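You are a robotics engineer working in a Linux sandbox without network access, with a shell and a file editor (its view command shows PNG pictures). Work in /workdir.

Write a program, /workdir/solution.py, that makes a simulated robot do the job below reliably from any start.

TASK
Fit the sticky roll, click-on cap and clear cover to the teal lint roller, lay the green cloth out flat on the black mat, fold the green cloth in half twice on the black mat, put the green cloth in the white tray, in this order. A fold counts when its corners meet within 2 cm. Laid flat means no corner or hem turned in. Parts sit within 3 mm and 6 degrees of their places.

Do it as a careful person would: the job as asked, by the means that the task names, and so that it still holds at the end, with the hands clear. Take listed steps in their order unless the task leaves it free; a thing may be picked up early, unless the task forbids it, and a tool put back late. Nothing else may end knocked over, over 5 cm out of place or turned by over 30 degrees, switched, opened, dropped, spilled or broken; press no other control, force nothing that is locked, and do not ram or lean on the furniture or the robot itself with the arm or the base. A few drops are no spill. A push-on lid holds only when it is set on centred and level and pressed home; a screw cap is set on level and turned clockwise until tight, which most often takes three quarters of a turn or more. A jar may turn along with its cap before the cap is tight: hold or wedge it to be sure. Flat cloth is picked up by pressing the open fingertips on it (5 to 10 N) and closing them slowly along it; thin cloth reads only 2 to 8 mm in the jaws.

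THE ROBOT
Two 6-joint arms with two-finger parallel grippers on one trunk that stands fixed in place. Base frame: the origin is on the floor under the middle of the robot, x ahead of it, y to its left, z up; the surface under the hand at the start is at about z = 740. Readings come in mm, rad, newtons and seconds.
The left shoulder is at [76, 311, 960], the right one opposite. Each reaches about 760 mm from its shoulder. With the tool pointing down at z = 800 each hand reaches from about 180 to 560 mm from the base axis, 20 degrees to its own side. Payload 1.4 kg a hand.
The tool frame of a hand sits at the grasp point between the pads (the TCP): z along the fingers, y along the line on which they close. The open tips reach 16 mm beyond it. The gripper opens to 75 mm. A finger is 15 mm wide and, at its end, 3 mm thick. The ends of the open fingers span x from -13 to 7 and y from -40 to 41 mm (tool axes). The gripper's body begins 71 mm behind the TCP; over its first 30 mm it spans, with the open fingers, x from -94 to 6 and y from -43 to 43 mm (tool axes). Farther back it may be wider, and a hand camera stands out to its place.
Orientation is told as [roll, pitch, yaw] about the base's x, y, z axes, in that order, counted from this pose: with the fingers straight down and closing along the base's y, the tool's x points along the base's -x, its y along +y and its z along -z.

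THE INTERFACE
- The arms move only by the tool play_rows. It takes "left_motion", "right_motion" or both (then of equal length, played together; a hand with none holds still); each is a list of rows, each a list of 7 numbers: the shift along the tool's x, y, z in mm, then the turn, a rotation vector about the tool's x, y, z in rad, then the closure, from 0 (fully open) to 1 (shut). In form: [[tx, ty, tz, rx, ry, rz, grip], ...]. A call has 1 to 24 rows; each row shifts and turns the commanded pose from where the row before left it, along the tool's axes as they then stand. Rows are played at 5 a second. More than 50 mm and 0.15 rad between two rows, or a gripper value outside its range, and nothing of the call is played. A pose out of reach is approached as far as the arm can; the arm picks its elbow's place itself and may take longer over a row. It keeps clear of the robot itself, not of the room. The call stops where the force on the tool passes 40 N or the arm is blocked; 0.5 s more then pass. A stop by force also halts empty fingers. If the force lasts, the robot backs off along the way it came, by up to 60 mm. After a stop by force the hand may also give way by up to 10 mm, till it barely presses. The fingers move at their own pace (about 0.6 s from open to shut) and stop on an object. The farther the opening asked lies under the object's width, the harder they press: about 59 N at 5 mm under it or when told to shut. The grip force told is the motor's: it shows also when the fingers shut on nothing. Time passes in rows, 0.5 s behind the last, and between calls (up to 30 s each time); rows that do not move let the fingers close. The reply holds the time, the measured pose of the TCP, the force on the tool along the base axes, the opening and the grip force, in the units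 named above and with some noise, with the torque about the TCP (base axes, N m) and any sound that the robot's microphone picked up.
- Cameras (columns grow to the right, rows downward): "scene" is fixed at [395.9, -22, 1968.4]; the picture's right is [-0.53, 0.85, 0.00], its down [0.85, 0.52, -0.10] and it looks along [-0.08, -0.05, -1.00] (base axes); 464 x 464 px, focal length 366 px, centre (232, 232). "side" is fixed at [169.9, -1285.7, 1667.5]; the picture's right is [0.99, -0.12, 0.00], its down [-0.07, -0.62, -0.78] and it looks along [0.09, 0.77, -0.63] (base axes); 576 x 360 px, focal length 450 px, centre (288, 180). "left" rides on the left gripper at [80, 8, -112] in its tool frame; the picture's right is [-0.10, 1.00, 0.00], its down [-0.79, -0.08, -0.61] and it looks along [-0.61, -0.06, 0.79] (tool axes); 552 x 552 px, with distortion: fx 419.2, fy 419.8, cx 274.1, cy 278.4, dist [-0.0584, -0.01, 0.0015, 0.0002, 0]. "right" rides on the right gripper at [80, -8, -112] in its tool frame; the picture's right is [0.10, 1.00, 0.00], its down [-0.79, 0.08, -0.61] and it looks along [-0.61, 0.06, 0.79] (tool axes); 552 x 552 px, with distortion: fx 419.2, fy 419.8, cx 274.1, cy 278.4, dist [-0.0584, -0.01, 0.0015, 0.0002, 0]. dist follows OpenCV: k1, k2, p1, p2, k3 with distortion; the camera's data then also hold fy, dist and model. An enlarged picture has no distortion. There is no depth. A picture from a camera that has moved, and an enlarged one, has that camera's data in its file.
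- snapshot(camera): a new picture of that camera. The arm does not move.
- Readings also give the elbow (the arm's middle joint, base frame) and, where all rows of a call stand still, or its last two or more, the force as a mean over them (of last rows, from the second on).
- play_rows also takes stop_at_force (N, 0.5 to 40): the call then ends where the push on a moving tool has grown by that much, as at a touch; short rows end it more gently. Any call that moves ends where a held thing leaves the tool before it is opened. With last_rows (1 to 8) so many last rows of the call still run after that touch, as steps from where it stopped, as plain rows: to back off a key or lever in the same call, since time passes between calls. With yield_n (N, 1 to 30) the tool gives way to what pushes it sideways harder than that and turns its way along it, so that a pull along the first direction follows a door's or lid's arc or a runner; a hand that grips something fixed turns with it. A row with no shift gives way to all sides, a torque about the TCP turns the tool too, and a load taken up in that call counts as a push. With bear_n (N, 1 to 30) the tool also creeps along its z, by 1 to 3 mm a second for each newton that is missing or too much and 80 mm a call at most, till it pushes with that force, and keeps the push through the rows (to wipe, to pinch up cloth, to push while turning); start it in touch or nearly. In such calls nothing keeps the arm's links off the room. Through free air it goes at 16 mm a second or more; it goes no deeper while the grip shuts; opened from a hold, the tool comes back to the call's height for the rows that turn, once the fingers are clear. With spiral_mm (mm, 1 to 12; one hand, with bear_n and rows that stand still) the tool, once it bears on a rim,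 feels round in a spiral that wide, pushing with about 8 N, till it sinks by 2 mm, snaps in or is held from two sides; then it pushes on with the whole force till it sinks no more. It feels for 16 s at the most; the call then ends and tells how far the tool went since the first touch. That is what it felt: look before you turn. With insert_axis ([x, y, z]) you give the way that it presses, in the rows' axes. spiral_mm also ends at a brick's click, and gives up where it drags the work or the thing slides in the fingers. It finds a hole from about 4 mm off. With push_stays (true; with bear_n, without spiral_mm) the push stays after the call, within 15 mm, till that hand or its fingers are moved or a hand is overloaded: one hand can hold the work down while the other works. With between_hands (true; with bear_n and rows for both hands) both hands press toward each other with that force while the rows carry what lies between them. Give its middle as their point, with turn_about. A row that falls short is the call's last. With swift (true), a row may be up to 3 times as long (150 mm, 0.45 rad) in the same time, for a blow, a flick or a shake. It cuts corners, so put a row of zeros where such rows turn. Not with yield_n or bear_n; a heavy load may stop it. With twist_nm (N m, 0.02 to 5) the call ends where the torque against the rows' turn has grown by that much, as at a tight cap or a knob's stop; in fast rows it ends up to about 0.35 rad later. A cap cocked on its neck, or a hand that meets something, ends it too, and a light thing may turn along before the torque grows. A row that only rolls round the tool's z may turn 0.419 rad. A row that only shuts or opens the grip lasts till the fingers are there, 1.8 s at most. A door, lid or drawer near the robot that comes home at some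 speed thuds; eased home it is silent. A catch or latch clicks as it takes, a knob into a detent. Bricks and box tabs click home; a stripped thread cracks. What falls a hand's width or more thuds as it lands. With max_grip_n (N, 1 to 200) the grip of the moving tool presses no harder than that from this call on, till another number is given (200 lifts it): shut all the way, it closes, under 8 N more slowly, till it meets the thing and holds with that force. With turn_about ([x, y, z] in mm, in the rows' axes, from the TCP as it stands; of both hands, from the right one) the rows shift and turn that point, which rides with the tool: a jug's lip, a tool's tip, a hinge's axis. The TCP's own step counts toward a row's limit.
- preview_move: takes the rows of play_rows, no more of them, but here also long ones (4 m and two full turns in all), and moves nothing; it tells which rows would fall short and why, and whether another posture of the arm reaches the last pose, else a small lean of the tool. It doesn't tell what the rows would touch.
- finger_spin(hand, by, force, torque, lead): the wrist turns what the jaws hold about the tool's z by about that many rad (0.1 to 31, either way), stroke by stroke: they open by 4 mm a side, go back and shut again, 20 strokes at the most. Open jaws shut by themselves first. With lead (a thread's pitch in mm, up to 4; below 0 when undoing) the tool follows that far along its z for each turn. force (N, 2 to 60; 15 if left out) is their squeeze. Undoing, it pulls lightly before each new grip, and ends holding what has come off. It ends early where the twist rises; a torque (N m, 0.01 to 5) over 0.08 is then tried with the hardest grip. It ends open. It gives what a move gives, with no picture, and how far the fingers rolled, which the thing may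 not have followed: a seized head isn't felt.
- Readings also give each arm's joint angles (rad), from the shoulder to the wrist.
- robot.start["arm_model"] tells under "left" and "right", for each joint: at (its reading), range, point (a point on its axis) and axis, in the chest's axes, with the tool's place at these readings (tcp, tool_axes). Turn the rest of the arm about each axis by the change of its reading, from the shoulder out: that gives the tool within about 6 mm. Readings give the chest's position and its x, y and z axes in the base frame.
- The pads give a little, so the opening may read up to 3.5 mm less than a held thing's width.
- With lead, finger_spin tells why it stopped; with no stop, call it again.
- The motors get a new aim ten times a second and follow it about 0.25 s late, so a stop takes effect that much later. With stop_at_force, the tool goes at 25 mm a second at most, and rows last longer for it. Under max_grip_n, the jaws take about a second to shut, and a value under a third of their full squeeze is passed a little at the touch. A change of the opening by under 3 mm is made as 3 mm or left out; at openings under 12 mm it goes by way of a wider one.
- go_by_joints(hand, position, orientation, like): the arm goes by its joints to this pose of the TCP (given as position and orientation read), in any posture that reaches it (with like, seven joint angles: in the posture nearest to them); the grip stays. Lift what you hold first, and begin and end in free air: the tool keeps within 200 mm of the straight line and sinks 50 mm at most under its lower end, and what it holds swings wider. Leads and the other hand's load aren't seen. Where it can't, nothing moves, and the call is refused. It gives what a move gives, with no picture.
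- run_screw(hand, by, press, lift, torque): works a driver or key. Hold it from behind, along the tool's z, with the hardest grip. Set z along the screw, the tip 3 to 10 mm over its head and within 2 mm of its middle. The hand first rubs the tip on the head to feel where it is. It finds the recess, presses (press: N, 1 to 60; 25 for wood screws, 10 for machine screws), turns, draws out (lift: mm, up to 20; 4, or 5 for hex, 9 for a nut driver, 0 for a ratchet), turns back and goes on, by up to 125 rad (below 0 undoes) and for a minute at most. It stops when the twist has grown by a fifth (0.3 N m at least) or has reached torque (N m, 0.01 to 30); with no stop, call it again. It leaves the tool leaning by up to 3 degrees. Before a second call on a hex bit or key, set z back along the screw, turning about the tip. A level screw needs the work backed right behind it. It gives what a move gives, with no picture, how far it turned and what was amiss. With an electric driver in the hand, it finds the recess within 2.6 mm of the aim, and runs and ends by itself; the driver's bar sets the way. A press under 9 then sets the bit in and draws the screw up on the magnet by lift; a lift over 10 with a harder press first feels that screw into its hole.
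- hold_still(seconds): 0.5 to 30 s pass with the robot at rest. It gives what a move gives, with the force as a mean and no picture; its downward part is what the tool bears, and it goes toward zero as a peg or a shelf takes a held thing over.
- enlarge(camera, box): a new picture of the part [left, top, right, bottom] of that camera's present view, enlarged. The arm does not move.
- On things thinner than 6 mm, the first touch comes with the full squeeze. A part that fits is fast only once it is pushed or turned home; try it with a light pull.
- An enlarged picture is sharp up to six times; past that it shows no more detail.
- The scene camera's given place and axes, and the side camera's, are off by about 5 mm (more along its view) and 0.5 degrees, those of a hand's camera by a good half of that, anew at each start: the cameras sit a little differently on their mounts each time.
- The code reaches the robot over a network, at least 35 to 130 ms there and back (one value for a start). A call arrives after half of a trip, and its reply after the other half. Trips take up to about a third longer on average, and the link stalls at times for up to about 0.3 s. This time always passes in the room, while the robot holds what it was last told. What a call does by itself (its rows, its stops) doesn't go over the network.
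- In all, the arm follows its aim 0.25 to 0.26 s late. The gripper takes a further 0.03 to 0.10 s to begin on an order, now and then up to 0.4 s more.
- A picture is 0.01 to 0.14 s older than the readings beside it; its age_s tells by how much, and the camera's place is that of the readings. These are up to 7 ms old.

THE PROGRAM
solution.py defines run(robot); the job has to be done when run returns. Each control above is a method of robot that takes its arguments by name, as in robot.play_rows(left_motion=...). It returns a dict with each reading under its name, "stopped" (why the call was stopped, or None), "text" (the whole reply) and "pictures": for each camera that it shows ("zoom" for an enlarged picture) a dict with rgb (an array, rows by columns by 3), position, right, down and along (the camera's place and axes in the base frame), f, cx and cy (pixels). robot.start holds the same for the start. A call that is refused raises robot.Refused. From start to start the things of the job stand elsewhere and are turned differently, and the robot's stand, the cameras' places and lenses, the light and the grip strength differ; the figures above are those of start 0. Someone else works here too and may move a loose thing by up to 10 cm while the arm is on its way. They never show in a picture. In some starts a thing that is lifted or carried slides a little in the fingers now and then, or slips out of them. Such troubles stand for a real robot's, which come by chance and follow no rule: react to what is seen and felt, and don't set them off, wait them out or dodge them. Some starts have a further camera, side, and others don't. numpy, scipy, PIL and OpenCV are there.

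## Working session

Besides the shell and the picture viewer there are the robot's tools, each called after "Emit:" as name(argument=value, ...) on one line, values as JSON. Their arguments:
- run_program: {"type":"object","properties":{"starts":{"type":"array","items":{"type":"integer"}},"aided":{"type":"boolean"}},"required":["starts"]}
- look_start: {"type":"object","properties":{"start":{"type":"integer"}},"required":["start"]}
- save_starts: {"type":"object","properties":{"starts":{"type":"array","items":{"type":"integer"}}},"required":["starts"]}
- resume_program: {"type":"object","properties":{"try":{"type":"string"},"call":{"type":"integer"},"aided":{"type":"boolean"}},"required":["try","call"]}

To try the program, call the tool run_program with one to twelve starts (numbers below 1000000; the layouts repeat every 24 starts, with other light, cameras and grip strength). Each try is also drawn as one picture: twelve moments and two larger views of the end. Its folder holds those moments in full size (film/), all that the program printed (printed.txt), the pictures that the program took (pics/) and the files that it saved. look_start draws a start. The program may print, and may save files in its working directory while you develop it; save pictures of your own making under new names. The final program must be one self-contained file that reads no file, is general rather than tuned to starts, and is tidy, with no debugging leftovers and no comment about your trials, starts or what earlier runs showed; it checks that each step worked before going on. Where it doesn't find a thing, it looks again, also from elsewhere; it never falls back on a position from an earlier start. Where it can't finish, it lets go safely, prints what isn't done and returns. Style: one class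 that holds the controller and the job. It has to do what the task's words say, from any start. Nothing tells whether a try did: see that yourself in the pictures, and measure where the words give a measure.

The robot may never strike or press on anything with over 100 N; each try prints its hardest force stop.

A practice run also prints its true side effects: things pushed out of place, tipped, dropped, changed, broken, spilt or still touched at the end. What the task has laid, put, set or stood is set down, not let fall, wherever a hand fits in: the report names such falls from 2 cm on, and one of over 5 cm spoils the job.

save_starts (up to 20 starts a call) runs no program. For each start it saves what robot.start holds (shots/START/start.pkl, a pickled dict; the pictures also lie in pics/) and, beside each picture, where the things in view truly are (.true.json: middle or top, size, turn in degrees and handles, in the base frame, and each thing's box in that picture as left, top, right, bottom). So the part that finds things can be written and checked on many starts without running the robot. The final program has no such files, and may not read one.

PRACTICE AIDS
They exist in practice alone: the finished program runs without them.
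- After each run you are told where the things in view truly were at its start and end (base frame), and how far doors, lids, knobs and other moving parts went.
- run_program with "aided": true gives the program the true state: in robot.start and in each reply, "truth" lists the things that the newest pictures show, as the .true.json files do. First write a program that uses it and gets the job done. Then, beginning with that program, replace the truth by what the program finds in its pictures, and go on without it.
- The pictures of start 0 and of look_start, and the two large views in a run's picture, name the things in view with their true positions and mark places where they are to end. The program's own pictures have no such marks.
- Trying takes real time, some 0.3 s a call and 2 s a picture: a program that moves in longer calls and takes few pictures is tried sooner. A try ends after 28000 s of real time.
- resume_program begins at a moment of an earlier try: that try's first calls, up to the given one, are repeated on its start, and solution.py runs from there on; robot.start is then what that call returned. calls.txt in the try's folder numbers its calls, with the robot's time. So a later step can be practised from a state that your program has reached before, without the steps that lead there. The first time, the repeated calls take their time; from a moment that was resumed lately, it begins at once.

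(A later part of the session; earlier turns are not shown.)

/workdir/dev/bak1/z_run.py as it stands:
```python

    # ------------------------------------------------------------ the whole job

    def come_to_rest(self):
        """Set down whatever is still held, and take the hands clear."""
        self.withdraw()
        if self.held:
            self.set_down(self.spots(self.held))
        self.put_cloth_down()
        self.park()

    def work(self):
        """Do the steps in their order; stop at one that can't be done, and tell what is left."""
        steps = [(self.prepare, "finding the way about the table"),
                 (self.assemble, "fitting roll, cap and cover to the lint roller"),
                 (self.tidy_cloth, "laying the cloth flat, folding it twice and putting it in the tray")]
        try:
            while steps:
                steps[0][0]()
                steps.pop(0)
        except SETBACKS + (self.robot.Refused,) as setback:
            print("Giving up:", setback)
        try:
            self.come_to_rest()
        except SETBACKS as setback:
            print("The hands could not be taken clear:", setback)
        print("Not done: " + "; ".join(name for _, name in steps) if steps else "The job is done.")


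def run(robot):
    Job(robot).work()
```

```bash
cd /workdir && cat src/e_cloth.py src/y_job.py src/z_run.py
```

```text
    # ------------------------------------------------------------ seeing cloth and tray

    def table_views(self):
        """Pictures of the table: from the scene camera, from the hands at several places, and from the side."""
        self.park()
        yield self.look("scene")
        for hand in HANDS:
            for x, y in ((420.0, 80.0), (420.0, 330.0), (350.0, 560.0)):
                if self.watch(hand, on_table([x, SIDE[hand] * y])):
                    yield self.look(hand)
            self.park(hand)
        if "side" in self.lens:
            yield self.look("side")

    def see_cloth(self):
        """The outline of the cloth, seen with the arms out of the way."""
        low, high = self.mat[:2] + TABLE_LOW, self.mat[:2] + TABLE_HIGH
        for view in self.table_views():
            outline = cloth_outline(view, low, high)
            if outline is not None:
                view = self.look(view["camera"], on_table(np.vstack([outline + shift for shift in 30.0 * SQUARE])))
                self.note_cloth(view)
                self.view, closer = view, cloth_outline(view, low, high)
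                return outline if closer is None else closer
        raise Trouble("the cloth is not to be seen")

    def see_folded(self, heights, length):
        """The corners of the folded cloth, and how far apart its layers end at the near left and right one.

        The cloth has to be about half its side deep, and as long as given.
        """
        outline = self.see_cloth()
        corners, stray = quadrangle(outline, self.view, heights)
        if stray > 14.0 or np.abs(side_lengths(corners) - [length, CLOTH_SIDE / 2 - 3.0] * 2).max() > 18.0:
            raise Trouble("the cloth is not neatly folded")
        ahead, leftward = cloth_axes(corners)
        return corners, [corner_spread(self.view, outline, corner, np.array([ahead, across]))
                         for corner, across in zip(corners, (-leftward, leftward))]

    def see_tray(self):
        """Find the tray within the right arm's reach, and keep clear of its rim."""
        for view in self.table_views():
            tray = find_tray(view, np.array([170.0, -900.0]), (760.0, 100.0), 4.0, 0.0)
            if tray is not None:
                view = self.look(view["camera"], around(tray, 150.0, 0.0, TRAY_RIM))
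                closer = find_tray(view, tray[:2] - 130.0, tray[:2] + 130.0, 2.0, 0.7)
                self.tray = tray if closer is None else closer
                rim = resampled(np.vstack([SQUARE, SQUARE[0]]), 49) * TRAY_SIDE / 2 @ turn(2, self.tray[2])[:2, :2].T
                self.obstacles["tray"] = [(*point, 3.0, TABLE + TRAY_RIM) for point in self.tray[:2] + rim]
                return
        raise Trouble("the tray is not to be seen")

    def farthest_cloth(self, hand, near, way):
        """The point of the cloth that lies farthest along a way, as a hand's camera sees it near a place."""
        outline = cloth_outline(self.look(hand), near - 110.0, near + 110.0, 1.0)
        return None if outline is None else outline[np.argmax(outline @ way - 0.2 * np.abs(cross(way, outline - near)))]

    # ------------------------------------------------------------ handling the cloth

    def least_tilt(self, hand, tip, yaws, wanted):
        """For each yaw the tilt nearest to a wanted one at which the fingertips get to a point."""
        tilts = deg(np.arange(-12, 46, 4))
        joints = self.joints_for(hand, tip_pose(tip, tool_pose(np.zeros(3), yaws[:, None], tilts)[..., :3, :3]))
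        return tilts[(np.minimum(self.joint_room(joints), 0.1) - 0.01 * np.abs(tilts - wanted)).argmax(axis=1)]

    def carry_paths(self, hand, tips, yaws, tilts):
        """Joint angles that take the fingertips through points, leaning outward where the reach needs it."""
        out = bearing(hand, tips)
        upright = turn(2, -out) @ tool_pose(np.zeros(3), yaws, tilts)[..., :3, :3]

        def joints(leans):
            return self.joints_for(hand, tip_pose(tips, turn(2, out) @ turn(1, -leans) @ upright))

        leans = deg(np.arange(0, 76, 5))
        needed = leans[np.minimum(self.joint_room(joints(leans[:, None, None])), 0.07).argmax(axis=0)]
        needed[:, 1:-1] = ndimage.uniform_filter1d(ndimage.maximum_filter1d(needed, 3), 3)[:, 1:-1]
        return joints(needed)

    def carry_options(self, hand, way, turns, opening):
        """Ways to pinch at the first station of a way and to carry along it, as (cost, joint path), best first.

        A station holds the place of the fingertips and how far the hand has got with its turn, from 0 to 1.
        `turns` lists the yaws at both ends that may be used, each pair with its cost.
        """
        way = resampled(way, FINE * (len(way) - 1) + 1)
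        tips, progress = way[:, :3], way[:, 3]
        first, last, costs = np.tile(turns, (2, 1)).T
        wanted = np.repeat(deg([4, 24]), len(turns))[:, None]
        low, high = self.least_tilt(hand, tips[0], first, wanted), self.least_tilt(hand, tips[-1], last, wanted)
        paths = self.carry_paths(hand, tips, first[:, None] + np.outer(last - first, progress),
                                 low[:, None] + np.outer(high - low, progress))
        level = np.abs(self.pose_at(hand, paths[:, 0])[:, 2, 1]) < 0.02
        smooth = np.abs(np.diff(paths, axis=1)).max(axis=(1, 2)) < 0.8
        usable = level & smooth & (self.joint_room(paths).min(axis=1) > 0.02)
        costs = costs + 0.4 * (np.abs(low) + np.abs(high)) + 3.0 * np.maximum(0.0, low - deg(24))
        paths, costs = paths[usable], costs[usable]
        gaps = self.clearance(hand, paths, ("table", "cloth", "arm"), opening).min(axis=1)
        costs = costs + np.maximum(0.0, 25.0 - gaps) / 30.0
        return [(costs[i], paths[i]) for i in np.argsort(costs) if gaps[i] > 8.0]

    def plan_carry(self, ways, turns, opening=PINCH):
        """The cost and the joint paths of the best way to carry with one hand or both, or None."""
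        options = [self.carry_options(hand, ways[hand], turns[hand], opening)[:10] for hand in ways]
        for pair in sorted(itertools.product(*options), key=lambda pair: sum(cost for cost, _ in pair)):
            paths = {hand: path for hand, (_, path) in zip(ways, pair)}
            if len(paths) == 1 or self.arms_apart("left", paths["left"][::2], paths["right"][::2], opening).min() > 22.0:
                return sum(cost for cost, _ in pair), paths
        return None

    @staticmethod
    def edge_turns(hand, before, after, flip):
        """Yaws for holding an edge that turns from `before` to `after` (0 is along y), and their costs.

        The fingers best close across the edge, and must do so if the cloth is flipped over about it.
        """
        across = -SIDE[hand] * np.pi / 2
        slants = SIDE[hand] * deg(np.array([0, 8, 15, 25, 45, -15, -30] + ([] if flip else [60, 75, 90, 105, 120])))
        endings = [(-1.0, 1.5), (-0.5, 2.2)] if flip else [(1.0, 0.5)]
        return np.vstack([np.column_stack([before + across + slants, after + across + share * slants, cost * np.abs(slants)])
                          for share, cost in endings])

    def held_point(self, hand, path, inward):
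        """The point of the cloth that a pinch brings to the fingertips: that under the inner finger."""
        pose = self.pose_at(hand, path[0])
        return fingertips(pose)[:2] + PINCH / 2 * pose[:2, 1] * np.sign(pose[:2, 1] @ inward)

    def nudged(self, hand, path, shifts):
        """A joint path shifted over the table, as far as the arm reaches."""
        moved = self.joints_for(hand, shifted(self.pose_at(hand, path), np.insert(shifts, 2, 0.0, axis=-1)))
        return np.where(self.joint_room(moved)[:, None] > -0.05, moved, path)

    def set_grips(self, hands, widths, **options):
        self.play({hand: [self.aim[hand]] * len(widths) for hand in hands},
                  {hand: 1.0 - np.asarray(widths) / OPENING for hand in hands}, **options)

    def touch_down(self, poses, force):
        """Bring the fingertips down at these poses, and press with them."""
        self.travel_together({hand: shifted(pose, 45.0 * UP) for hand, pose in poses.items()}, 20.0)
        if self.follow({hand: self.line_path(hand, [shifted(pose, 12.0 * UP)]) for hand, pose in poses.items()}, 100.0):
            raise Trouble("a hand met something on its way to the cloth")
        misses = {hand: (pose - self.pose(hand))[:3, 3] * [1, 1, 0] for hand, pose in poses.items()}
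        self.follow({hand: self.line_path(hand, [shifted(pose, 0.7 * misses[hand])]) for hand, pose in poses.items()}, 60.0)
        self.press(poses, force)

    def press(self, hands, force):
        pushes = -force * np.outer([0.5, 1.0], UP)
        self.play({hand: self.motor_aims(hand, np.tile(self.goal[hand], (2, 1)), pushes) for hand in hands})

    def pinch(self, paths, opening=PINCH, slope=(0.0, 0.0)):
        """Press the open fingertips on the cloth where the paths begin, and close them slowly.

        The fingertips go down by `slope` in x and y, so that one reaches the table beside a pile of layers.
        """
        lean = Rotation.from_rotvec(np.cross(UP, np.append(slope, 0.0))).as_matrix()
        poses = {hand: self.pose_at(hand, path[0]) for hand, path in paths.items()}
        self.set_grips(paths, [opening], max_grip_n=200)
        self.touch_down({hand: tip_pose(fingertips(pose), lean @ pose[:3, :3]) for hand, pose in poses.items()}, PINCH_FORCE)
        self.set_grips(paths, [0.0], max_grip_n=50)
        if not all(self.holds_cloth(hand) for hand in paths):
            raise Trouble("the fingers missed the cloth")

    def holds_cloth(self, hand):
        return self.grip[hand] > 0.99 and self.width(hand) > 1.0

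    def carry(self, paths, first, last, speed):
        """Carry the cloth from one station of the paths to another."""
        stopped = self.follow({hand: path[FINE * first + 1:FINE * last + 1] for hand, path in paths.items()}, speed, 4)
        if stopped or not all(self.holds_cloth(hand) for hand in paths):
            raise Trouble("the cloth could not be carried: %s" % (stopped or "it slipped out of the fingers"))

    def lift_off(self, hands):
        paths = {hand: self.line_path(hand, [shifted(self.goal_pose(hand), 55.0 * UP)]) for hand in hands}
        self.follow({hand: np.clip(path, JOINT_LOW, JOINT_HIGH) for hand, path in paths.items()}, 100.0)

    def release(self, hands, opening=PINCH):
        """Open the fingers slowly and lift them off the cloth."""
        self.set_grips(hands, [15.0, opening])
        self.lift_off(hands)

    def smooth_out(self, hands, outward, flap, pile):
        """Let go of an edge that lies on a pile so high, and stroke the flap that was held down and outward."""
        self.set_grips(hands, [15.0, PINCH])
        paths = {}
        for hand in hands:
            pose = self.goal_pose(hand)
            way = unit(pose[:3, 1] * [1, 1, 0]) * np.sign(pose[:2, 1] @ outward)
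            start = on_table(fingertips(pose)) + PINCH / 2 * way + pile * UP
            stations = [start + flap * (ahead * way + height * UP) for ahead, height in STROKE]
            paths[hand] = np.clip(self.line_path(hand, tip_pose(np.array(stations), pose[:3, :3])), JOINT_LOW, JOINT_HIGH)
        self.follow(paths, 80.0)
        self.press(hands, PAT_FORCE)
        self.lift_off(hands)

    def pat(self, hand, point, yaw):
        """Press the cloth flat at a point."""
        tilt = self.least_tilt(hand, on_table(point), np.array([yaw]), 0.0)[0]
        self.set_grips([hand], [15.0], max_grip_n=200)
        self.touch_down({hand: tip_pose(on_table(point) + 6.0 * UP, tool_pose(np.zeros(3), yaw, tilt)[:3, :3])}, PAT_FORCE)
        self.lift_off([hand])

    def put_cloth_down(self):
        """Lay down what is still held of the cloth, and open both hands."""
        shut = sorted((hand for hand in HANDS if self.grip[hand] > 0.99), key=self.holds_cloth)
        for hand in shut:
            if hand == shut[-1] and self.holds_cloth(hand) and self.pose(hand)[2, 3] > TABLE + 60.0:
                self.park(OTHER[hand])
                place = np.array([self.mat[0] - 60.0, self.mat[1] + 40.0, TABLE + 30.0])
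                self.travel(hand, tool_pose(place, bearing(hand, place), deg(30)), ignore=("cloth",), speed=150.0)
            self.release([hand])

    # ------------------------------------------------------------ spreading the cloth

    def plan_drag(self, hand, point, middle):
        """A way to lift the cloth by one point, and to draw it out across the mat."""
        x, y = max(self.mat[0] - 70.0, 400.0), max(self.mat[1] - 170.0, -250.0)
        places = [[*point, 2], [*point, 30], [*middle, 160], [*middle, 410],
                  [x, y, 410], [x, y + 110, 330], [x, y + 400, 25], [x, y + 420, 5]]
        way = np.column_stack([places + TABLE * UP, [0, 0, 0.2, 0.5, 1, 1, 1, 1]])
        slants = deg(np.arange(-90, 91, 15))
        turns = np.column_stack([bearing(hand, point) + slants, bearing(hand, places[-1]) + slants, np.abs(slants)])
        return self.plan_carry({hand: way}, {hand: turns})

    def draw_out(self, outline, anywhere):
        """Lift the cloth by an outlying corner, or by any point well inside it, and draw it out across the mat."""
        middle, tips = outline.mean(axis=0), sharp_points(outline, deg(30))
        merits = np.linalg.norm(outline[tips] - middle, axis=1) * (1.0 + 0.5 * squareness(outline)[tips])
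        merits *= self.random.uniform(0.9, 1.0, len(tips)) * [self.novelty(outline[tip]) for tip in tips]
        corners = [inside(outline, tip, 26.0) for tip in tips[np.argsort(-merits)]]
        inner = [(middle + outline[index]) / 2 for index in self.random.integers(len(outline), size=12)]
        for point in inner + corners if anywhere else corners + inner:
            plans = [plan for plan in (self.plan_drag(hand, point, middle) for hand in HANDS) if plan]
            if plans:
                paths = min(plans, key=lambda plan: plan[0])[1]
                self.tried = [point]
                self.pinch(paths)
                self.carry(paths, 0, 4, 220.0)
                self.carry(paths, 4, 7, 180.0)
                self.tried = [fingertips(self.pose(hand))[:2] for hand in paths]
                return self.release(paths)
        raise Trouble("the cloth is out of reach")

    def novelty(self, point):
        """Less than 1 for a point at which the cloth was held last."""
        return 0.7 if any(np.linalg.norm(point - tried) < 60.0 for tried in self.tried) else 1.0

    def plan_lay(self, left, right, flip):
        """A way to hang the cloth from two points of an edge, and to lay it out on the mat toward the robot."""
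        swing = wrapped(np.pi / 2 - direction(left - right))
        if abs(swing) > deg(125):
            return None
        x, y = max(self.mat[0] - MAT_SIZE[0] / 2 + 36.0, 278.0), np.clip(0.0, self.mat[1] - 72.0, self.mat[1] + 72.0)
        middle = (left + right) / 2
        way = np.array([[*middle, 2, 0], [*middle, 30, 0], [*(middle + [480.0, y]) / 2, 335, 0.6]]
                       + [[x + ahead, y, height, 1] for ahead, height in LAYING]) + [0, 0, TABLE, 0]
        angles = np.pi / 2 + swing * (way[:, 3] - 1.0)
        halves = np.linalg.norm(left - right) / 2 * np.column_stack([np.cos(angles), np.sin(angles), np.zeros((len(way), 2))])
        plan = self.plan_carry({hand: way + SIDE[hand] * halves for hand in HANDS},
                               {hand: self.edge_turns(hand, -swing, 0.0, flip) for hand in HANDS})
        return plan and (plan[0] + 0.3 * abs(swing), plan[1])

    def lay_out(self, outline):
        """Hang the cloth from the likeliest stretch of its hem and lay it out; returns whether there is one."""
        grips = [(merit * self.random.uniform(0.85, 1.0) * np.sqrt(self.novelty(first) * self.novelty(second)), first, second)
                 for merit, first, second in edge_grips(outline) if merit > 0.2]
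        choices = []
        for merit, first, second in sorted(grips, key=lambda grip: -grip[0])[:14]:
            plans = [self.plan_lay(first, second, False), self.plan_lay(second, first, True)]
            choices += [(merit * np.exp(-0.1 * plan[0]), plan[1], first, second) for plan in plans if plan]
        if not choices:
            return False
        _, paths, *self.tried = max(choices, key=lambda choice: choice[0])
        inward = (self.tried[1] - self.tried[0])[::-1] * [-1, 1]
        tips = {hand: fingertips(self.pose_at(hand, path))[:, :2] for hand, path in paths.items()}
        for hand in HANDS:
            toward = unit(tips[OTHER[hand]] - tips[hand])
            gathered = (self.held_point(hand, paths[hand], inward) - tips[hand][0]) @ toward[0]
            paths[hand][1:] = self.nudged(hand, paths[hand][1:], gathered * toward[1:])
        self.pinch(paths)
        self.carry(paths, 0, 3, 190.0)
        self.carry(paths, 3, 9, 70.0)
        self.carry(paths, 9, 11, 150.0)
        self.tried = [fingertips(self.pose(hand))[:2] for hand in paths]
        self.smooth_out(paths, [-1.0, 0.0], 22.0, 3.0)
        return True

    def on_mat(self, points):
        return np.all(np.abs((points - self.mat[:2]) @ turn(2, self.mat[2])[:2, :2]) < MAT_SIZE / 2 + 3.0)

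    def spread(self):
        """Lay the cloth out flat on the mat, where it can be folded. Returns its corners."""
        most_open, in_vain = 0.0, 0
        for _ in range(30):
            try:
                self.put_cloth_down()
                outline = self.see_cloth()
                corners, stray = quadrangle(outline, self.view)
                flat = stray < 9.5 and np.abs(side_lengths(corners) - CLOTH_SIDE).max() < 10.0
                if flat and self.on_mat(corners) and self.plan_first_fold(corners):
                    return corners
                share = area(outline) / CLOTH_SIDE ** 2
                in_vain = 0 if flat or share > most_open + 0.04 else in_vain + 1
                most_open = max(most_open, share)
                if share < 0.3 or in_vain > 2 or not self.lay_out(outline):
                    most_open = 0.0
                    self.draw_out(outline, stray < 15.0 and share < 0.6)
            except SETBACKS as setback:
                print("Trying again:", setback)
        raise Trouble("the cloth could not be laid flat")

    # ------------------------------------------------------------ folding the cloth

    def plan_first_fold(self, corners):
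        """Joint paths that bring the far corners of the flat cloth onto the near ones, or None."""
        ahead, leftward = cloth_axes(corners)
        turns = {hand: self.edge_turns(hand, direction(ahead), direction(ahead), True)[:4] * [1, 1, 4] for hand in HANDS}
        for inset in (INSET, INSET + 6.0):
            plan = self.plan_carry({hand: fold_arc(corners[far] - inset * ahead - INSET * SIDE[hand] * leftward,
                                                   corners[near] + (inset + 12.0) * ahead - INSET * SIDE[hand] * leftward, 1.0, 10.0)
                                    for hand, near, far in (("left", 0, 3), ("right", 1, 2))}, turns)
            if plan:
                return plan[1]
        return None

    def land(self, paths, targets):
        """Carry the cloth down the last stretch of a fold, so that the fingertips end at these places."""
        shares = np.clip((np.arange(5 * FINE + 1) - 4 * FINE) / (FINE / 2), 0.0, 1.0)
        shifts = {hand: targets[hand] - fingertips(self.pose_at(hand, path[-1]))[:2] for hand, path in paths.items()}
        self.carry({hand: self.nudged(hand, path, np.outer(shares, shifts[hand])) for hand, path in paths.items()}, 4, 5, 100.0)
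        for hand in paths:
            self.settle(hand, shifted(self.pose(hand), np.append(targets[hand] - fingertips(self.pose(hand))[:2], 0.0)), 2.0)

    def first_fold(self, corners):
        """Fold the far half of the cloth onto the near one with both hands. Returns the new corners."""
        paths, axes = self.plan_first_fold(corners), cloth_axes(corners)
        held = np.array([axes @ (self.held_point(hand, paths[hand], -axes[0]) - corners[far]) for hand, far in zip(HANDS, (3, 2))])
        self.pinch(paths)
        tips = np.array([fingertips(self.pose(hand))[:2] for hand in HANDS])
        self.carry(paths, 0, 4, 120.0)
        lower = [self.farthest_cloth(hand, corner, SIDE[hand] * axes[1] - axes[0]) for hand, corner in zip(HANDS, corners)]
        if any(corner is None for corner in lower) or abs(np.linalg.norm(lower[0] - lower[1]) - CLOTH_SIDE) > 20.0:
            raise Trouble("the lower half of the cloth does not lie flat")
        leftward = unit(lower[0] - lower[1])
        ahead = leftward[::-1] * [1, -1]
        flaps = (CLOTH_SIDE - (tips - lower) @ ahead - held[:, 0]) / 2 - CREASE
        sideways = held[:, 1].mean() - STAGGER + np.array([1, -1]) * (np.linalg.norm(tips[0] - tips[1]) / 2 + 2.0)
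        self.land(paths, dict(zip(HANDS, np.mean(lower, axis=0) + np.outer(flaps, ahead) + np.outer(sideways, leftward))))
        self.smooth_out(paths, -ahead, flaps.mean(), 6.0)
        corners, spreads = self.see_folded((3.0, 5.0, 12.0, 5.0), CLOTH_SIDE + 4.0)
        self.tried = corners[2:]
        if max(*spreads, *(lower - corners[:2]) @ ahead) > MEETING:
            raise Trouble("the corners do not meet after the first fold")
        return corners

    def second_fold(self, corners):
        """Fold the left half of the cloth onto the right one. Returns the new corners."""
        ahead, leftward = cloth_axes(corners)
        start, end = (corners[near] + 0.45 * (corners[far] - corners[near]) for near, far in ((0, 3), (1, 2)))
        way, yaw = fold_arc(start - WIDE_INSET * leftward, end + SPRING * leftward, 1.1, 16.0), direction(ahead)
        plan = self.plan_carry({"right": way}, {"right": np.array([[yaw, yaw, 0.0]])}, WIDE_PINCH)
        if plan is None:
            raise Trouble("the folded cloth is out of reach")
        self.pinch(plan[1], WIDE_PINCH, 0.045 * leftward)
        self.carry(plan[1], 0, 4, 120.0)
        edge = self.farthest_cloth("right", end, -leftward)
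        if edge is None:
            raise Trouble("the lower half of the cloth is not to be seen")
        shift = (edge - end) @ leftward * leftward
        self.land(plan[1], {"right": end + shift + SPRING * leftward})
        self.smooth_out(plan[1], -leftward, SPRING - 8.0, 12.0)
        self.pat("right", corners[1] + shift + 20.0 * (ahead + leftward), yaw + deg(50))
        corners, spreads = self.see_folded((4.0, 5.0, 16.0, 16.0), CLOTH_SIDE / 2)
        if max(spreads[1], (edge - corners[1:3].mean(axis=0)) @ leftward) > MEETING:
            raise Trouble("the corners do not meet after the second fold")
        return corners

    def stow(self, corners):
        """Take the folded cloth where its four corners lie, and lay it into the tray.

        Both fingertips stand on the mat beside the corners, so that they sweep up every layer.
        """
        self.see_tray()
        depth, inward = 29.0, unit(np.sum(cloth_axes(corners), axis=0))
        diagonal = np.linalg.norm(corners[3] - corners[1])
        start, hanging, yaw = corners[1] + depth * inward, diagonal - depth, self.tray[2] + np.pi / 4
        back = np.array([np.cos(yaw), np.sin(yaw)])
        end = self.tray[:2] - (diagonal / 2 - depth + 2.0) * back
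        way = np.array([[*start, 2, 0], [*start, 25, 0], [*(start + 0.5 * hanging * inward), 0.6 * hanging, 0],
                        [*(start + 0.7 * hanging * inward), hanging + 50, 0], [*(end + 0.95 * hanging * back), hanging + 50, 1],
                        [*(end + 0.9 * hanging * back), hanging + 5, 1], [*(end + 0.6 * hanging * back), 0.75 * hanging, 1],
                        [*(end + 15.0 * back), 40, 1], [*end, TRAY_FLOOR + 10.0, 1]]) + [0, 0, TABLE, 0]
        plan = self.plan_carry({"right": way}, {"right": np.array([[direction(inward), yaw, 0.0]])})
        if plan is None:
            raise Trouble("the tray is out of reach")
        self.pinch(plan[1], OPENING)
        self.carry(plan[1], 0, 4, 150.0)
        self.carry(plan[1], 4, 8, 120.0)
        self.release(plan[1], 60.0)
        self.pat("right", end - 5.0 * back, yaw)
        self.see_tray()
        corners, spreads = self.see_folded((10.0, 10.0, 18.0, 18.0), CLOTH_SIDE / 2)
        if spreads[1] > MEETING + 3.0:
            raise Trouble("the corners have come apart in the tray")
        if np.abs((corners - self.tray[:2]) @ turn(2, self.tray[2])[:2, :2]).max() > TRAY_SIDE / 2:
            raise Trouble("the cloth is not all in the tray")

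    def tidy_cloth(self):
        """Spread the cloth, fold it twice and stow it; begin anew if a step goes wrong."""
        for _ in range(10):
            corners = self.spread()
            try:
                return self.stow(self.second_fold(self.first_fold(corners)))
            except SETBACKS as setback:
                print("Trying again:", setback)
        raise Trouble("the cloth could not be folded and stowed")

    # ------------------------------------------------------------ the whole job

    def see_mat(self):
        for view in self.table_views():
            self.mat = self.find_mat(view)
            if self.mat is not None:
                return
        raise Trouble("the mat is not to be seen")

    def prepare(self):
        """Find the mat and the things about it, and calibrate arms and cameras."""
        for _ in range(3):
            try:
                self.obstacles = {"unseen": [(550.0, 0.0, 900.0, TABLE + 195.0)]}
                for hand in HANDS:
                    self.take_up(hand)
                self.see_mat()
                tallest = max((part_height(name) for name in self.survey()), default=0.0)
                self.obstacles["unseen"] = [(self.mat[0] + 130.0, self.mat[1] + 480.0, 230.0, TABLE + tallest)]
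                self.calibrate()
                return self.forget("unseen")
            except SETBACKS as setback:
                print("Trying again:", setback)
        raise Trouble("the robot could not find its way about the table")

    def come_to_rest(self):
        """Set down whatever is still held, and take the hands clear."""
        self.withdraw()
        if self.held:
            self.set_down()
        self.put_cloth_down()
        self.park()

    def work(self):
        """Do the steps in their order; stop at one that can't be done, and tell what is left."""
        steps = [(self.prepare, "finding the way about the table"),
                 (self.assemble, "fitting roll, cap and cover to the lint roller"),
                 (self.tidy_cloth, "laying the cloth flat, folding it twice and putting it in the tray")]
        try:
            while steps:
                steps[0][0]()
                steps.pop(0)
        except SETBACKS + (self.robot.Refused,) as setback:
            print("Giving up:", setback)
        try:
            self.come_to_rest()
        except SETBACKS as setback:
            print("The hands could not be taken clear:", setback)
        print("Not done: " + "; ".join(name for _, name in steps) if steps else "The job is done.")


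def run(robot):
    Job(robot).work()
```

Emit:
run_program(starts=[1000,1001,1002,1003,1004,1005], aided=false)

```text
start 1000: the program ran to its end; ended at 1013 s after 546 calls; force stops 0; side effects: none; picture: runs/053_start1000/film.png
truly, at the start (base frame, mm): teal lint roller middle [488.0, 141.0, 832.0], turned 3.0 degrees; sticky roll middle [657.0, 150.0, 790.0], turned -42.0 degrees; clear cover middle [671.0, 281.0, 800.0], turned -137.0 degrees; click-on cap middle [501.0, 391.0, 746.0], turned -118.0 degrees; green cloth middle [338.0, 241.0, 763.0], its own corners [[244.0, 267.0, 742.0], [339.0, 198.0, 741.0], [275.0, 181.0, 763.0], [411.0, 377.0, 744.0]], 23% lying open; black mat top [475.0, -155.0, 740.0], turned -90.0 degrees; cloth tray top [385.0, -535.0, 744.0], turned -90.0 degrees
truly, at the end (base frame, mm): teal lint roller middle [420.0, 550.0, 832.0], turned 60.0 degrees; sticky roll middle [421.0, 550.0, 864.0], turned 11.0 degrees; clear cover middle [421.0, 550.0, 874.0], turned -97.0 degrees; click-on cap middle [420.0, 550.0, 921.0], turned -92.0 degrees; green cloth middle [382.0, -540.0, 752.0], its own corners [[311.0, -618.0, 753.0], [311.0, -619.0, 746.0], [306.0, -613.0, 758.0], [313.0, -625.0, 755.0]], 26% lying open; black mat top [475.0, -155.0, 740.0], turned -90.0 degrees; cloth tray top [385.0, -535.0, 744.0], turned -90.0 degrees; white tray middle [385.0, -535.0, 752.0], turned -90.0 degrees
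Trying again: the cloth could not be carried: stopped in row 4 (left hand): the held thing left the tool; the commanded pose is now the measured one
Trying again: the fingers missed the cloth
Trying again: the cloth is not neatly folded
The job is done.

start 1001: the program ran to its end; ended at 853 s after 462 calls; force stops 0; side effects: none; picture: runs/053_start1001/film.png
truly, at the start (base frame, mm): teal lint roller middle [419.0, 158.0, 832.0], turned -179.0 degrees; sticky roll middle [698.0, 248.0, 790.0], turned -25.0 degrees; clear cover middle [536.0, 262.0, 800.0], turned 96.0 degrees; click-on cap middle [578.0, 165.0, 746.0], turned 123.0 degrees; green cloth middle [290.0, 306.0, 763.0], its own corners [[262.0, 403.0, 746.0], [280.0, 263.0, 741.0], [221.0, 247.0, 775.0], [365.0, 440.0, 744.0]], 24% lying open; black mat top [425.0, -105.0, 740.0], turned -90.0 degrees; cloth tray top [335.0, -485.0, 744.0], turned -90.0 degrees
truly, at the end (base frame, mm): teal lint roller middle [378.0, 598.0, 832.0], turned -113.0 degrees; sticky roll middle [379.0, 599.0, 864.0], turned -5.0 degrees; clear cover middle [379.0, 599.0, 874.0], turned 145.0 degrees; click-on cap middle [378.0, 598.0, 921.0], turned 151.0 degrees; green cloth middle [338.0, -487.0, 755.0], its own corners [[263.0, -566.0, 760.0], [265.0, -560.0, 762.0], [264.0, -561.0, 749.0], [263.0, -568.0, 755.0]], 25% lying open; black mat top [425.0, -105.0, 740.0], turned -90.0 degrees; cloth tray top [335.0, -485.0, 744.0], turned -90.0 degrees; white tray middle [335.0, -485.0, 752.0], turned -90.0 degrees
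Trying again: the cloth could not be carried: stopped in row 5 (right hand): the held thing left the tool; the commanded pose is now the measured one
Trying again: the corners do not meet after the second fold
The job is done.

start 1002: the program ran to its end; ended at 845 s after 462 calls; force stops 0; side effects: none; picture: runs/053_start1002/film.png
truly, at the start (base frame, mm): teal lint roller middle [698.0, 244.0, 832.0], turned 96.0 degrees; sticky roll middle [497.0, 349.0, 790.0], turned -157.0 degrees; clear cover middle [614.0, 419.0, 800.0], turned 32.0 degrees; click-on cap middle [455.0, 201.0, 746.0], turned 10.0 degrees; green cloth middle [347.0, 305.0, 762.0], its own corners [[258.0, 340.0, 745.0], [344.0, 267.0, 741.0], [297.0, 227.0, 768.0], [426.0, 440.0, 746.0]], 22% lying open; black mat top [475.0, -55.0, 740.0], turned -90.0 degrees; cloth tray top [385.0, -435.0, 744.0], turned -90.0 degrees
truly, at the end (base frame, mm): teal lint roller middle [382.0, 609.0, 832.0], turned 145.0 degrees; sticky roll middle [382.0, 610.0, 864.0], turned -105.0 degrees; clear cover middle [383.0, 611.0, 874.0], turned 63.0 degrees; click-on cap middle [382.0, 609.0, 921.0], turned 56.0 degrees; green cloth middle [387.0, -424.0, 757.0], its own corners [[300.0, -492.0, 750.0], [315.0, -490.0, 750.0], [312.0, -500.0, 747.0], [295.0, -481.0, 752.0]], 25% lying open; black mat top [475.0, -55.0, 740.0], turned -90.0 degrees; cloth tray top [385.0, -435.0, 744.0], turned -90.0 degrees; white tray middle [385.0, -435.0, 752.0], turned -90.0 degrees
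Trying again: the corners do not meet after the first fold
Trying again: the right arm was stopped on its way: out of reach
The job is done.

start 1003: the program ran to its end; ended at 721 s after 433 calls; force stops 0; side effects: none; picture: runs/053_start1003/film.png
truly, at the start (base frame, mm): teal lint roller middle [426.0, 319.0, 832.0], turned 33.0 degrees; sticky roll middle [544.0, 327.0, 790.0], turned -109.0 degrees; clear cover middle [674.0, 311.0, 800.0], turned 144.0 degrees; click-on cap middle [441.0, 419.0, 746.0], turned -106.0 degrees; green cloth middle [301.0, 420.0, 765.0], its own corners [[217.0, 467.0, 754.0], [292.0, 383.0, 742.0], [228.0, 372.0, 771.0], [405.0, 535.0, 742.0]], 21% lying open; black mat top [425.0, -5.0, 740.0], turned -90.0 degrees; cloth tray top [335.0, -385.0, 744.0], turned -90.0 degrees; upholstery soap pack middle [520.0, -295.0, 749.0], turned 0.0 degrees
truly, at the end (base frame, mm): teal lint roller middle [314.0, 684.0, 832.0], turned 89.0 degrees; sticky roll middle [314.0, 685.0, 864.0], turned -49.0 degrees; clear cover middle [315.0, 685.0, 874.0], turned -141.0 degrees; click-on cap middle [314.0, 684.0, 921.0], turned -45.0 degrees; green cloth middle [330.0, -385.0, 756.0], its own corners [[252.0, -461.0, 755.0], [259.0, -456.0, 748.0], [254.0, -456.0, 761.0], [254.0, -460.0, 759.0]], 25% lying open; black mat top [425.0, -5.0, 740.0], turned -90.0 degrees; cloth tray top [335.0, -385.0, 744.0], turned -90.0 degrees; white tray middle [335.0, -385.0, 752.0], turned -90.0 degrees
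Trying again: the cap would not go on
Looking at the roller: the cap slipped out of the fingers
Trying again: the cap is not on the roller
The job is done.

start 1004: the program ran to its end; ended at 583 s after 356 calls; force stops 0; side effects: none; picture: runs/053_start1004/film.png
truly, at the start (base frame, mm): teal lint roller middle [533.0, 209.0, 832.0], turned -178.0 degrees; sticky roll middle [474.0, 313.0, 790.0], turned 93.0 degrees; clear cover middle [706.0, 162.0, 800.0], turned 175.0 degrees; click-on cap middle [635.0, 159.0, 746.0], turned 176.0 degrees; green cloth middle [372.0, 304.0, 764.0], its own corners [[293.0, 354.0, 758.0], [364.0, 258.0, 741.0], [325.0, 228.0, 780.0], [456.0, 430.0, 746.0]], 22% lying open; black mat top [475.0, -105.0, 740.0], turned -90.0 degrees; cloth tray top [385.0, -485.0, 744.0], turned -90.0 degrees
truly, at the end (base frame, mm): teal lint roller middle [313.0, 655.0, 832.0], turned -112.0 degrees; sticky roll middle [313.0, 655.0, 864.0], turned -102.0 degrees; clear cover middle [314.0, 655.0, 874.0], turned -111.0 degrees; click-on cap middle [313.0, 655.0, 921.0], turned -129.0 degrees; green cloth middle [380.0, -489.0, 755.0], its own corners [[311.0, -568.0, 751.0], [314.0, -571.0, 753.0], [307.0, -569.0, 756.0], [303.0, -561.0, 760.0]], 25% lying open; black mat top [475.0, -105.0, 740.0], turned -90.0 degrees; cloth tray top [385.0, -485.0, 744.0], turned -90.0 degrees; white tray middle [385.0, -485.0, 752.0], turned -90.0 degrees
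Looking at the roller: the roll slipped out of the fingers
Trying again: the roll is not on the roller
Trying again: the cloth could not be carried: stopped in row 5 (left hand): the held thing left the tool; the commanded pose is now the measured one
The job is done.

start 1005: the program ran to its end; ended at 782 s after 431 calls; force stops 4, the hardest at 40 N; side effects: none; picture: runs/053_start1005/film.png
truly, at the start (base frame, mm): teal lint roller middle [490.0, 96.0, 832.0], turned -78.0 degrees; sticky roll middle [697.0, 91.0, 790.0], turned 96.0 degrees; clear cover middle [603.0, 72.0, 800.0], turned -51.0 degrees; click-on cap middle [537.0, 200.0, 746.0], turned 129.0 degrees; green cloth middle [345.0, 120.0, 763.0], its own corners [[259.0, 162.0, 743.0], [342.0, 78.0, 741.0], [270.0, 74.0, 766.0], [437.0, 245.0, 744.0]], 23% lying open; black mat top [475.0, -205.0, 740.0], turned -90.0 degrees; cloth tray top [385.0, -585.0, 744.0], turned -90.0 degrees
truly, at the end (base frame, mm): teal lint roller middle [492.0, 355.0, 832.0], turned -48.0 degrees; sticky roll middle [493.0, 354.0, 864.0], turned 155.0 degrees; clear cover middle [494.0, 354.0, 874.0], turned 136.0 degrees; click-on cap middle [492.0, 355.0, 921.0], turned 165.0 degrees; green cloth middle [389.0, -593.0, 756.0], its own corners [[313.0, -671.0, 758.0], [314.0, -662.0, 759.0], [317.0, -670.0, 747.0], [310.0, -660.0, 751.0]], 25% lying open; black mat top [475.0, -205.0, 740.0], turned -90.0 degrees; cloth tray top [385.0, -585.0, 744.0], turned -90.0 degrees; white tray middle [385.0, -585.0, 752.0], turned -90.0 degrees
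Trying again: the left arm was stopped on its way: stopped in row 7 (left hand): the force on the tool passed its limit at 40 N (the readings are from after the stop); the commanded pose is now the measured one
Trying again: the left arm was stopped on its way: stopped in row 7 (left hand): the force on the tool passed its limit at 40 N (the readings are from after the stop); the commanded pose is now the measured one
Trying again: the left arm was stopped on its way: stopped in row 8 (left hand): the force on the tool passed its limit at 40 N (the readings are from after the stop); the commanded pose is now the measured one
Trying again: the left arm was stopped on its way: stopped in row 7 (left hand): the force on the tool passed its limit at 40 N (the readings are from after the stop); the commanded pose is now the measured one
Looking at the roller: the cover slipped out of the fingers
Trying again: the cover is not on the roller
The job is done.
```

```bash
cd /workdir && ls runs/053_start1005 runs/053_start1005/film | head -50; grep -n -i "force\|stopped" runs/053_start1005/calls.txt | grep -i "passed\|stopped" | head -20; sed -n 1,12p runs/053_start1005/calls.txt | cut -c1-300
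```

```text
runs/053_start1005:
calls.txt
film
film.png
pics
printed.txt
solution.py

runs/053_start1005/film:
00_0s.png
01_41s.png
02_67s.png
03_104s.png
04_135s.png
05_193s.png
06_242s.png
07_339s.png
08_425s.png
09_590s.png
10_692s.png
11_782s.png
1 1.4 s go_by_joints
2 2.2 s go_by_joints
3 6.2 s play_rows
4 6.2 s enlarge
5 6.3 s enlarge
6 10.1 s enlarge
7 14.5 s play_rows
8 14.5 s enlarge
9 16.8 s play_rows
10 16.8 s enlarge
11 18.8 s play_rows
12 18.8 s enlarge
```

View /workdir/runs/053_start1005/film.png

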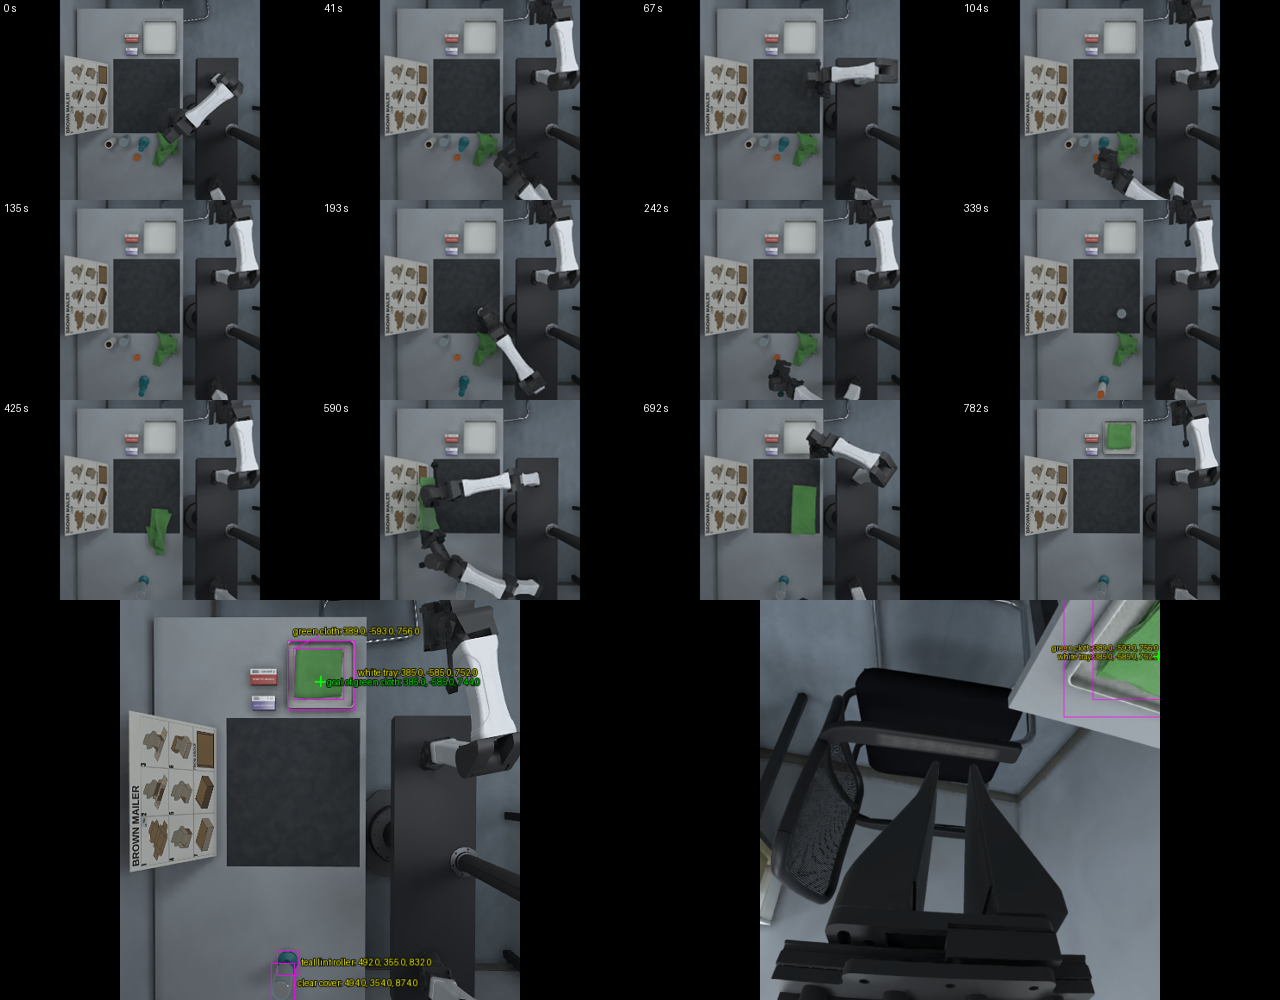

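```bash
cd /workdir && grep -n -B3 -A3 "go_by_joints" runs/053_start1005/calls.txt | sed -n 1,80p; ls runs/053_start1005/pics | head -100 | tr '\n' ' '; ls runs/052_start0/pics; cat dev/u.py | head -40
```

```text
1:1 1.4 s go_by_joints
2:2 2.2 s go_by_joints
3-3 6.2 s play_rows
4-4 6.2 s enlarge
5-5 6.3 s enlarge
--
73-73 124.0 s enlarge
74-74 126.9 s play_rows
75-75 128.9 s play_rows
76:76 129.6 s go_by_joints
77-77 131.6 s play_rows
78-78 131.7 s enlarge
79-79 133.1 s play_rows
80-80 135.0 s play_rows
81:81 135.7 s go_by_joints
82-82 137.8 s play_rows
83-83 137.8 s enlarge
84-84 140.0 s play_rows
85-85 142.1 s play_rows
86:86 142.9 s go_by_joints
87-87 145.1 s play_rows
88-88 145.1 s enlarge
89-89 146.5 s play_rows
90-90 148.4 s play_rows
91:91 149.2 s go_by_joints
92-92 151.2 s play_rows
93-93 151.2 s enlarge
94-94 152.5 s play_rows
--
184-184 288.1 s play_rows
185-185 289.4 s play_rows
186-186 294.0 s play_rows
187:187 294.8 s go_by_joints
188-188 297.3 s play_rows
189-189 298.5 s play_rows
190-190 299.8 s play_rows
000_left.json 000_left.png 000_right.json 000_right.png 000_scene.json 000_scene.png 000_side.json 000_side.png 005_zoom.json 005_zoom.png 006_zoom.json 006_zoom.png 007_zoom.json 007_zoom.png 010_zoom.json 010_zoom.png 012_zoom.json 012_zoom.png 014_zoom.json 014_zoom.png 017_zoom.json 017_zoom.png 019_zoom.json 019_zoom.png 022_zoom.json 022_zoom.png 024_zoom.json 024_zoom.png 027_zoom.json 027_zoom.png 029_zoom.json 029_zoom.png 031_zoom.json 031_zoom.png 034_zoom.json 034_zoom.png 036_zoom.json 036_zoom.png 040_zoom.json 040_zoom.png 043_zoom.json 043_zoom.png 045_zoom.json 045_zoom.png 048_zoom.json 048_zoom.png 050_zoom.json 050_zoom.png 053_zoom.json 053_zoom.png 055_zoom.json 055_zoom.png 058_zoom.json 058_zoom.png 060_zoom.json 060_zoom.png 063_zoom.json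 063_zoom.png 065_zoom.json 065_zoom.png 068_zoom.json 068_zoom.png 072_zoom.json 072_zoom.png 077_zoom.json 077_zoom.png 084_zoom.json 084_zoom.png 091_zoom.json 091_zoom.png 097_zoom.json 097_zoom.png 103_zoom.json 103_zoom.png 109_zoom.json 109_zoom.png 115_zoom.json 115_zoom.png 118_zoom.json 118_zoom.png 127_zoom.json 127_zoom.png 135_zoom.json 135_zoom.png 139_zoom.json 139_zoom.png 147_zoom.json 147_zoom.png 175_zoom.json 175_zoom.png 177_zoom.json 177_zoom.png 181_zoom.json 181_zoom.png 188_zoom.json 188_zoom.png 210_zoom.json 210_zoom.png 213_zoom.json 213_zoom.png 148_left.json
148_left.png
149_scene.json
149_scene.png
150_side.json
150_side.png
import json, numpy as np, cv2, glob
np.set_printoptions(precision=2,suppress=True,linewidth=170)
def load(f):
    f=f.replace('.png','').replace('.json','')
    p=json.load(open(f+'.json')); p={k:(np.array(v) if isinstance(v,list) else v) for k,v in p.items()}
    p['rgb']=cv2.imread(f+'.png')[...,::-1].copy(); return p
def proj(p,X):
    X=np.asarray(X,float)-p['position']
    z=X@p['along']; x=X@p['right']/z; y=X@p['down']/z
    if 'dist' in p:
        k1,k2,p1,p2,k3=p['dist']; r2=x*x+y*y; d=1+k1*r2+k2*r2*r2
        x,y=x*d+2*p1*x*y+p2*(r2+2*x*x),y*d+p1*(r2+2*y*y)+2*p2*x*y
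    return np.stack([p['cx']+p['f']*x,p['cy']+p.get('fy',p['f'])*y],-1)
def dots(im,uv,c=(255,0,0)):
    for u,v in uv:
        if 0<=u<im.shape[1] and 0<=v<im.shape[0]: im[int(v),int(u)]=c
def save(f,im): cv2.imwrite(f,np.ascontiguousarray(im[...,::-1]))
def tile(f,ims,cols):
    H=max(i.shape[0] for i in ims);W=max(i.shape[1] for i in ims); rows=(len(ims)+cols-1)//cols
    M=np.zeros((rows*H,cols*W,3),np.uint8)
    for k,i in enumerate(ims):
        if i.ndim==2: i=np.dstack([i]*3)
        r,c=divmod(k,cols); M[r*H:r*H+i.shape[0],c*W:c*W+i.shape[1]]=i
    save(f,M)
def truth(s):
    T={}
    for f in glob.glob(f'/workdir/shots/{s}/pics/*.true.json'):
        for t in json.load(open(f))['things']: T[t['name']]=t
    return T
def rect(c,sx,sy,z,n=300):
    t=np.linspace(-1,1,n); o=np.ones(n)
    P=np.vstack([np.c_[t,o],np.c_[t,-o],np.c_[o,t],np.c_[-o,t]])*[sx/2,sy/2]+c[:2]
    return np.c_[P,np.full(len(P),z)]
def circ(c,r,z,n=120):
    a=np.linspace(0,2*np.pi,n); return np.c_[c[0]+r*np.cos(a),c[1]+r*np.sin(a),np.full(n,z)]
```

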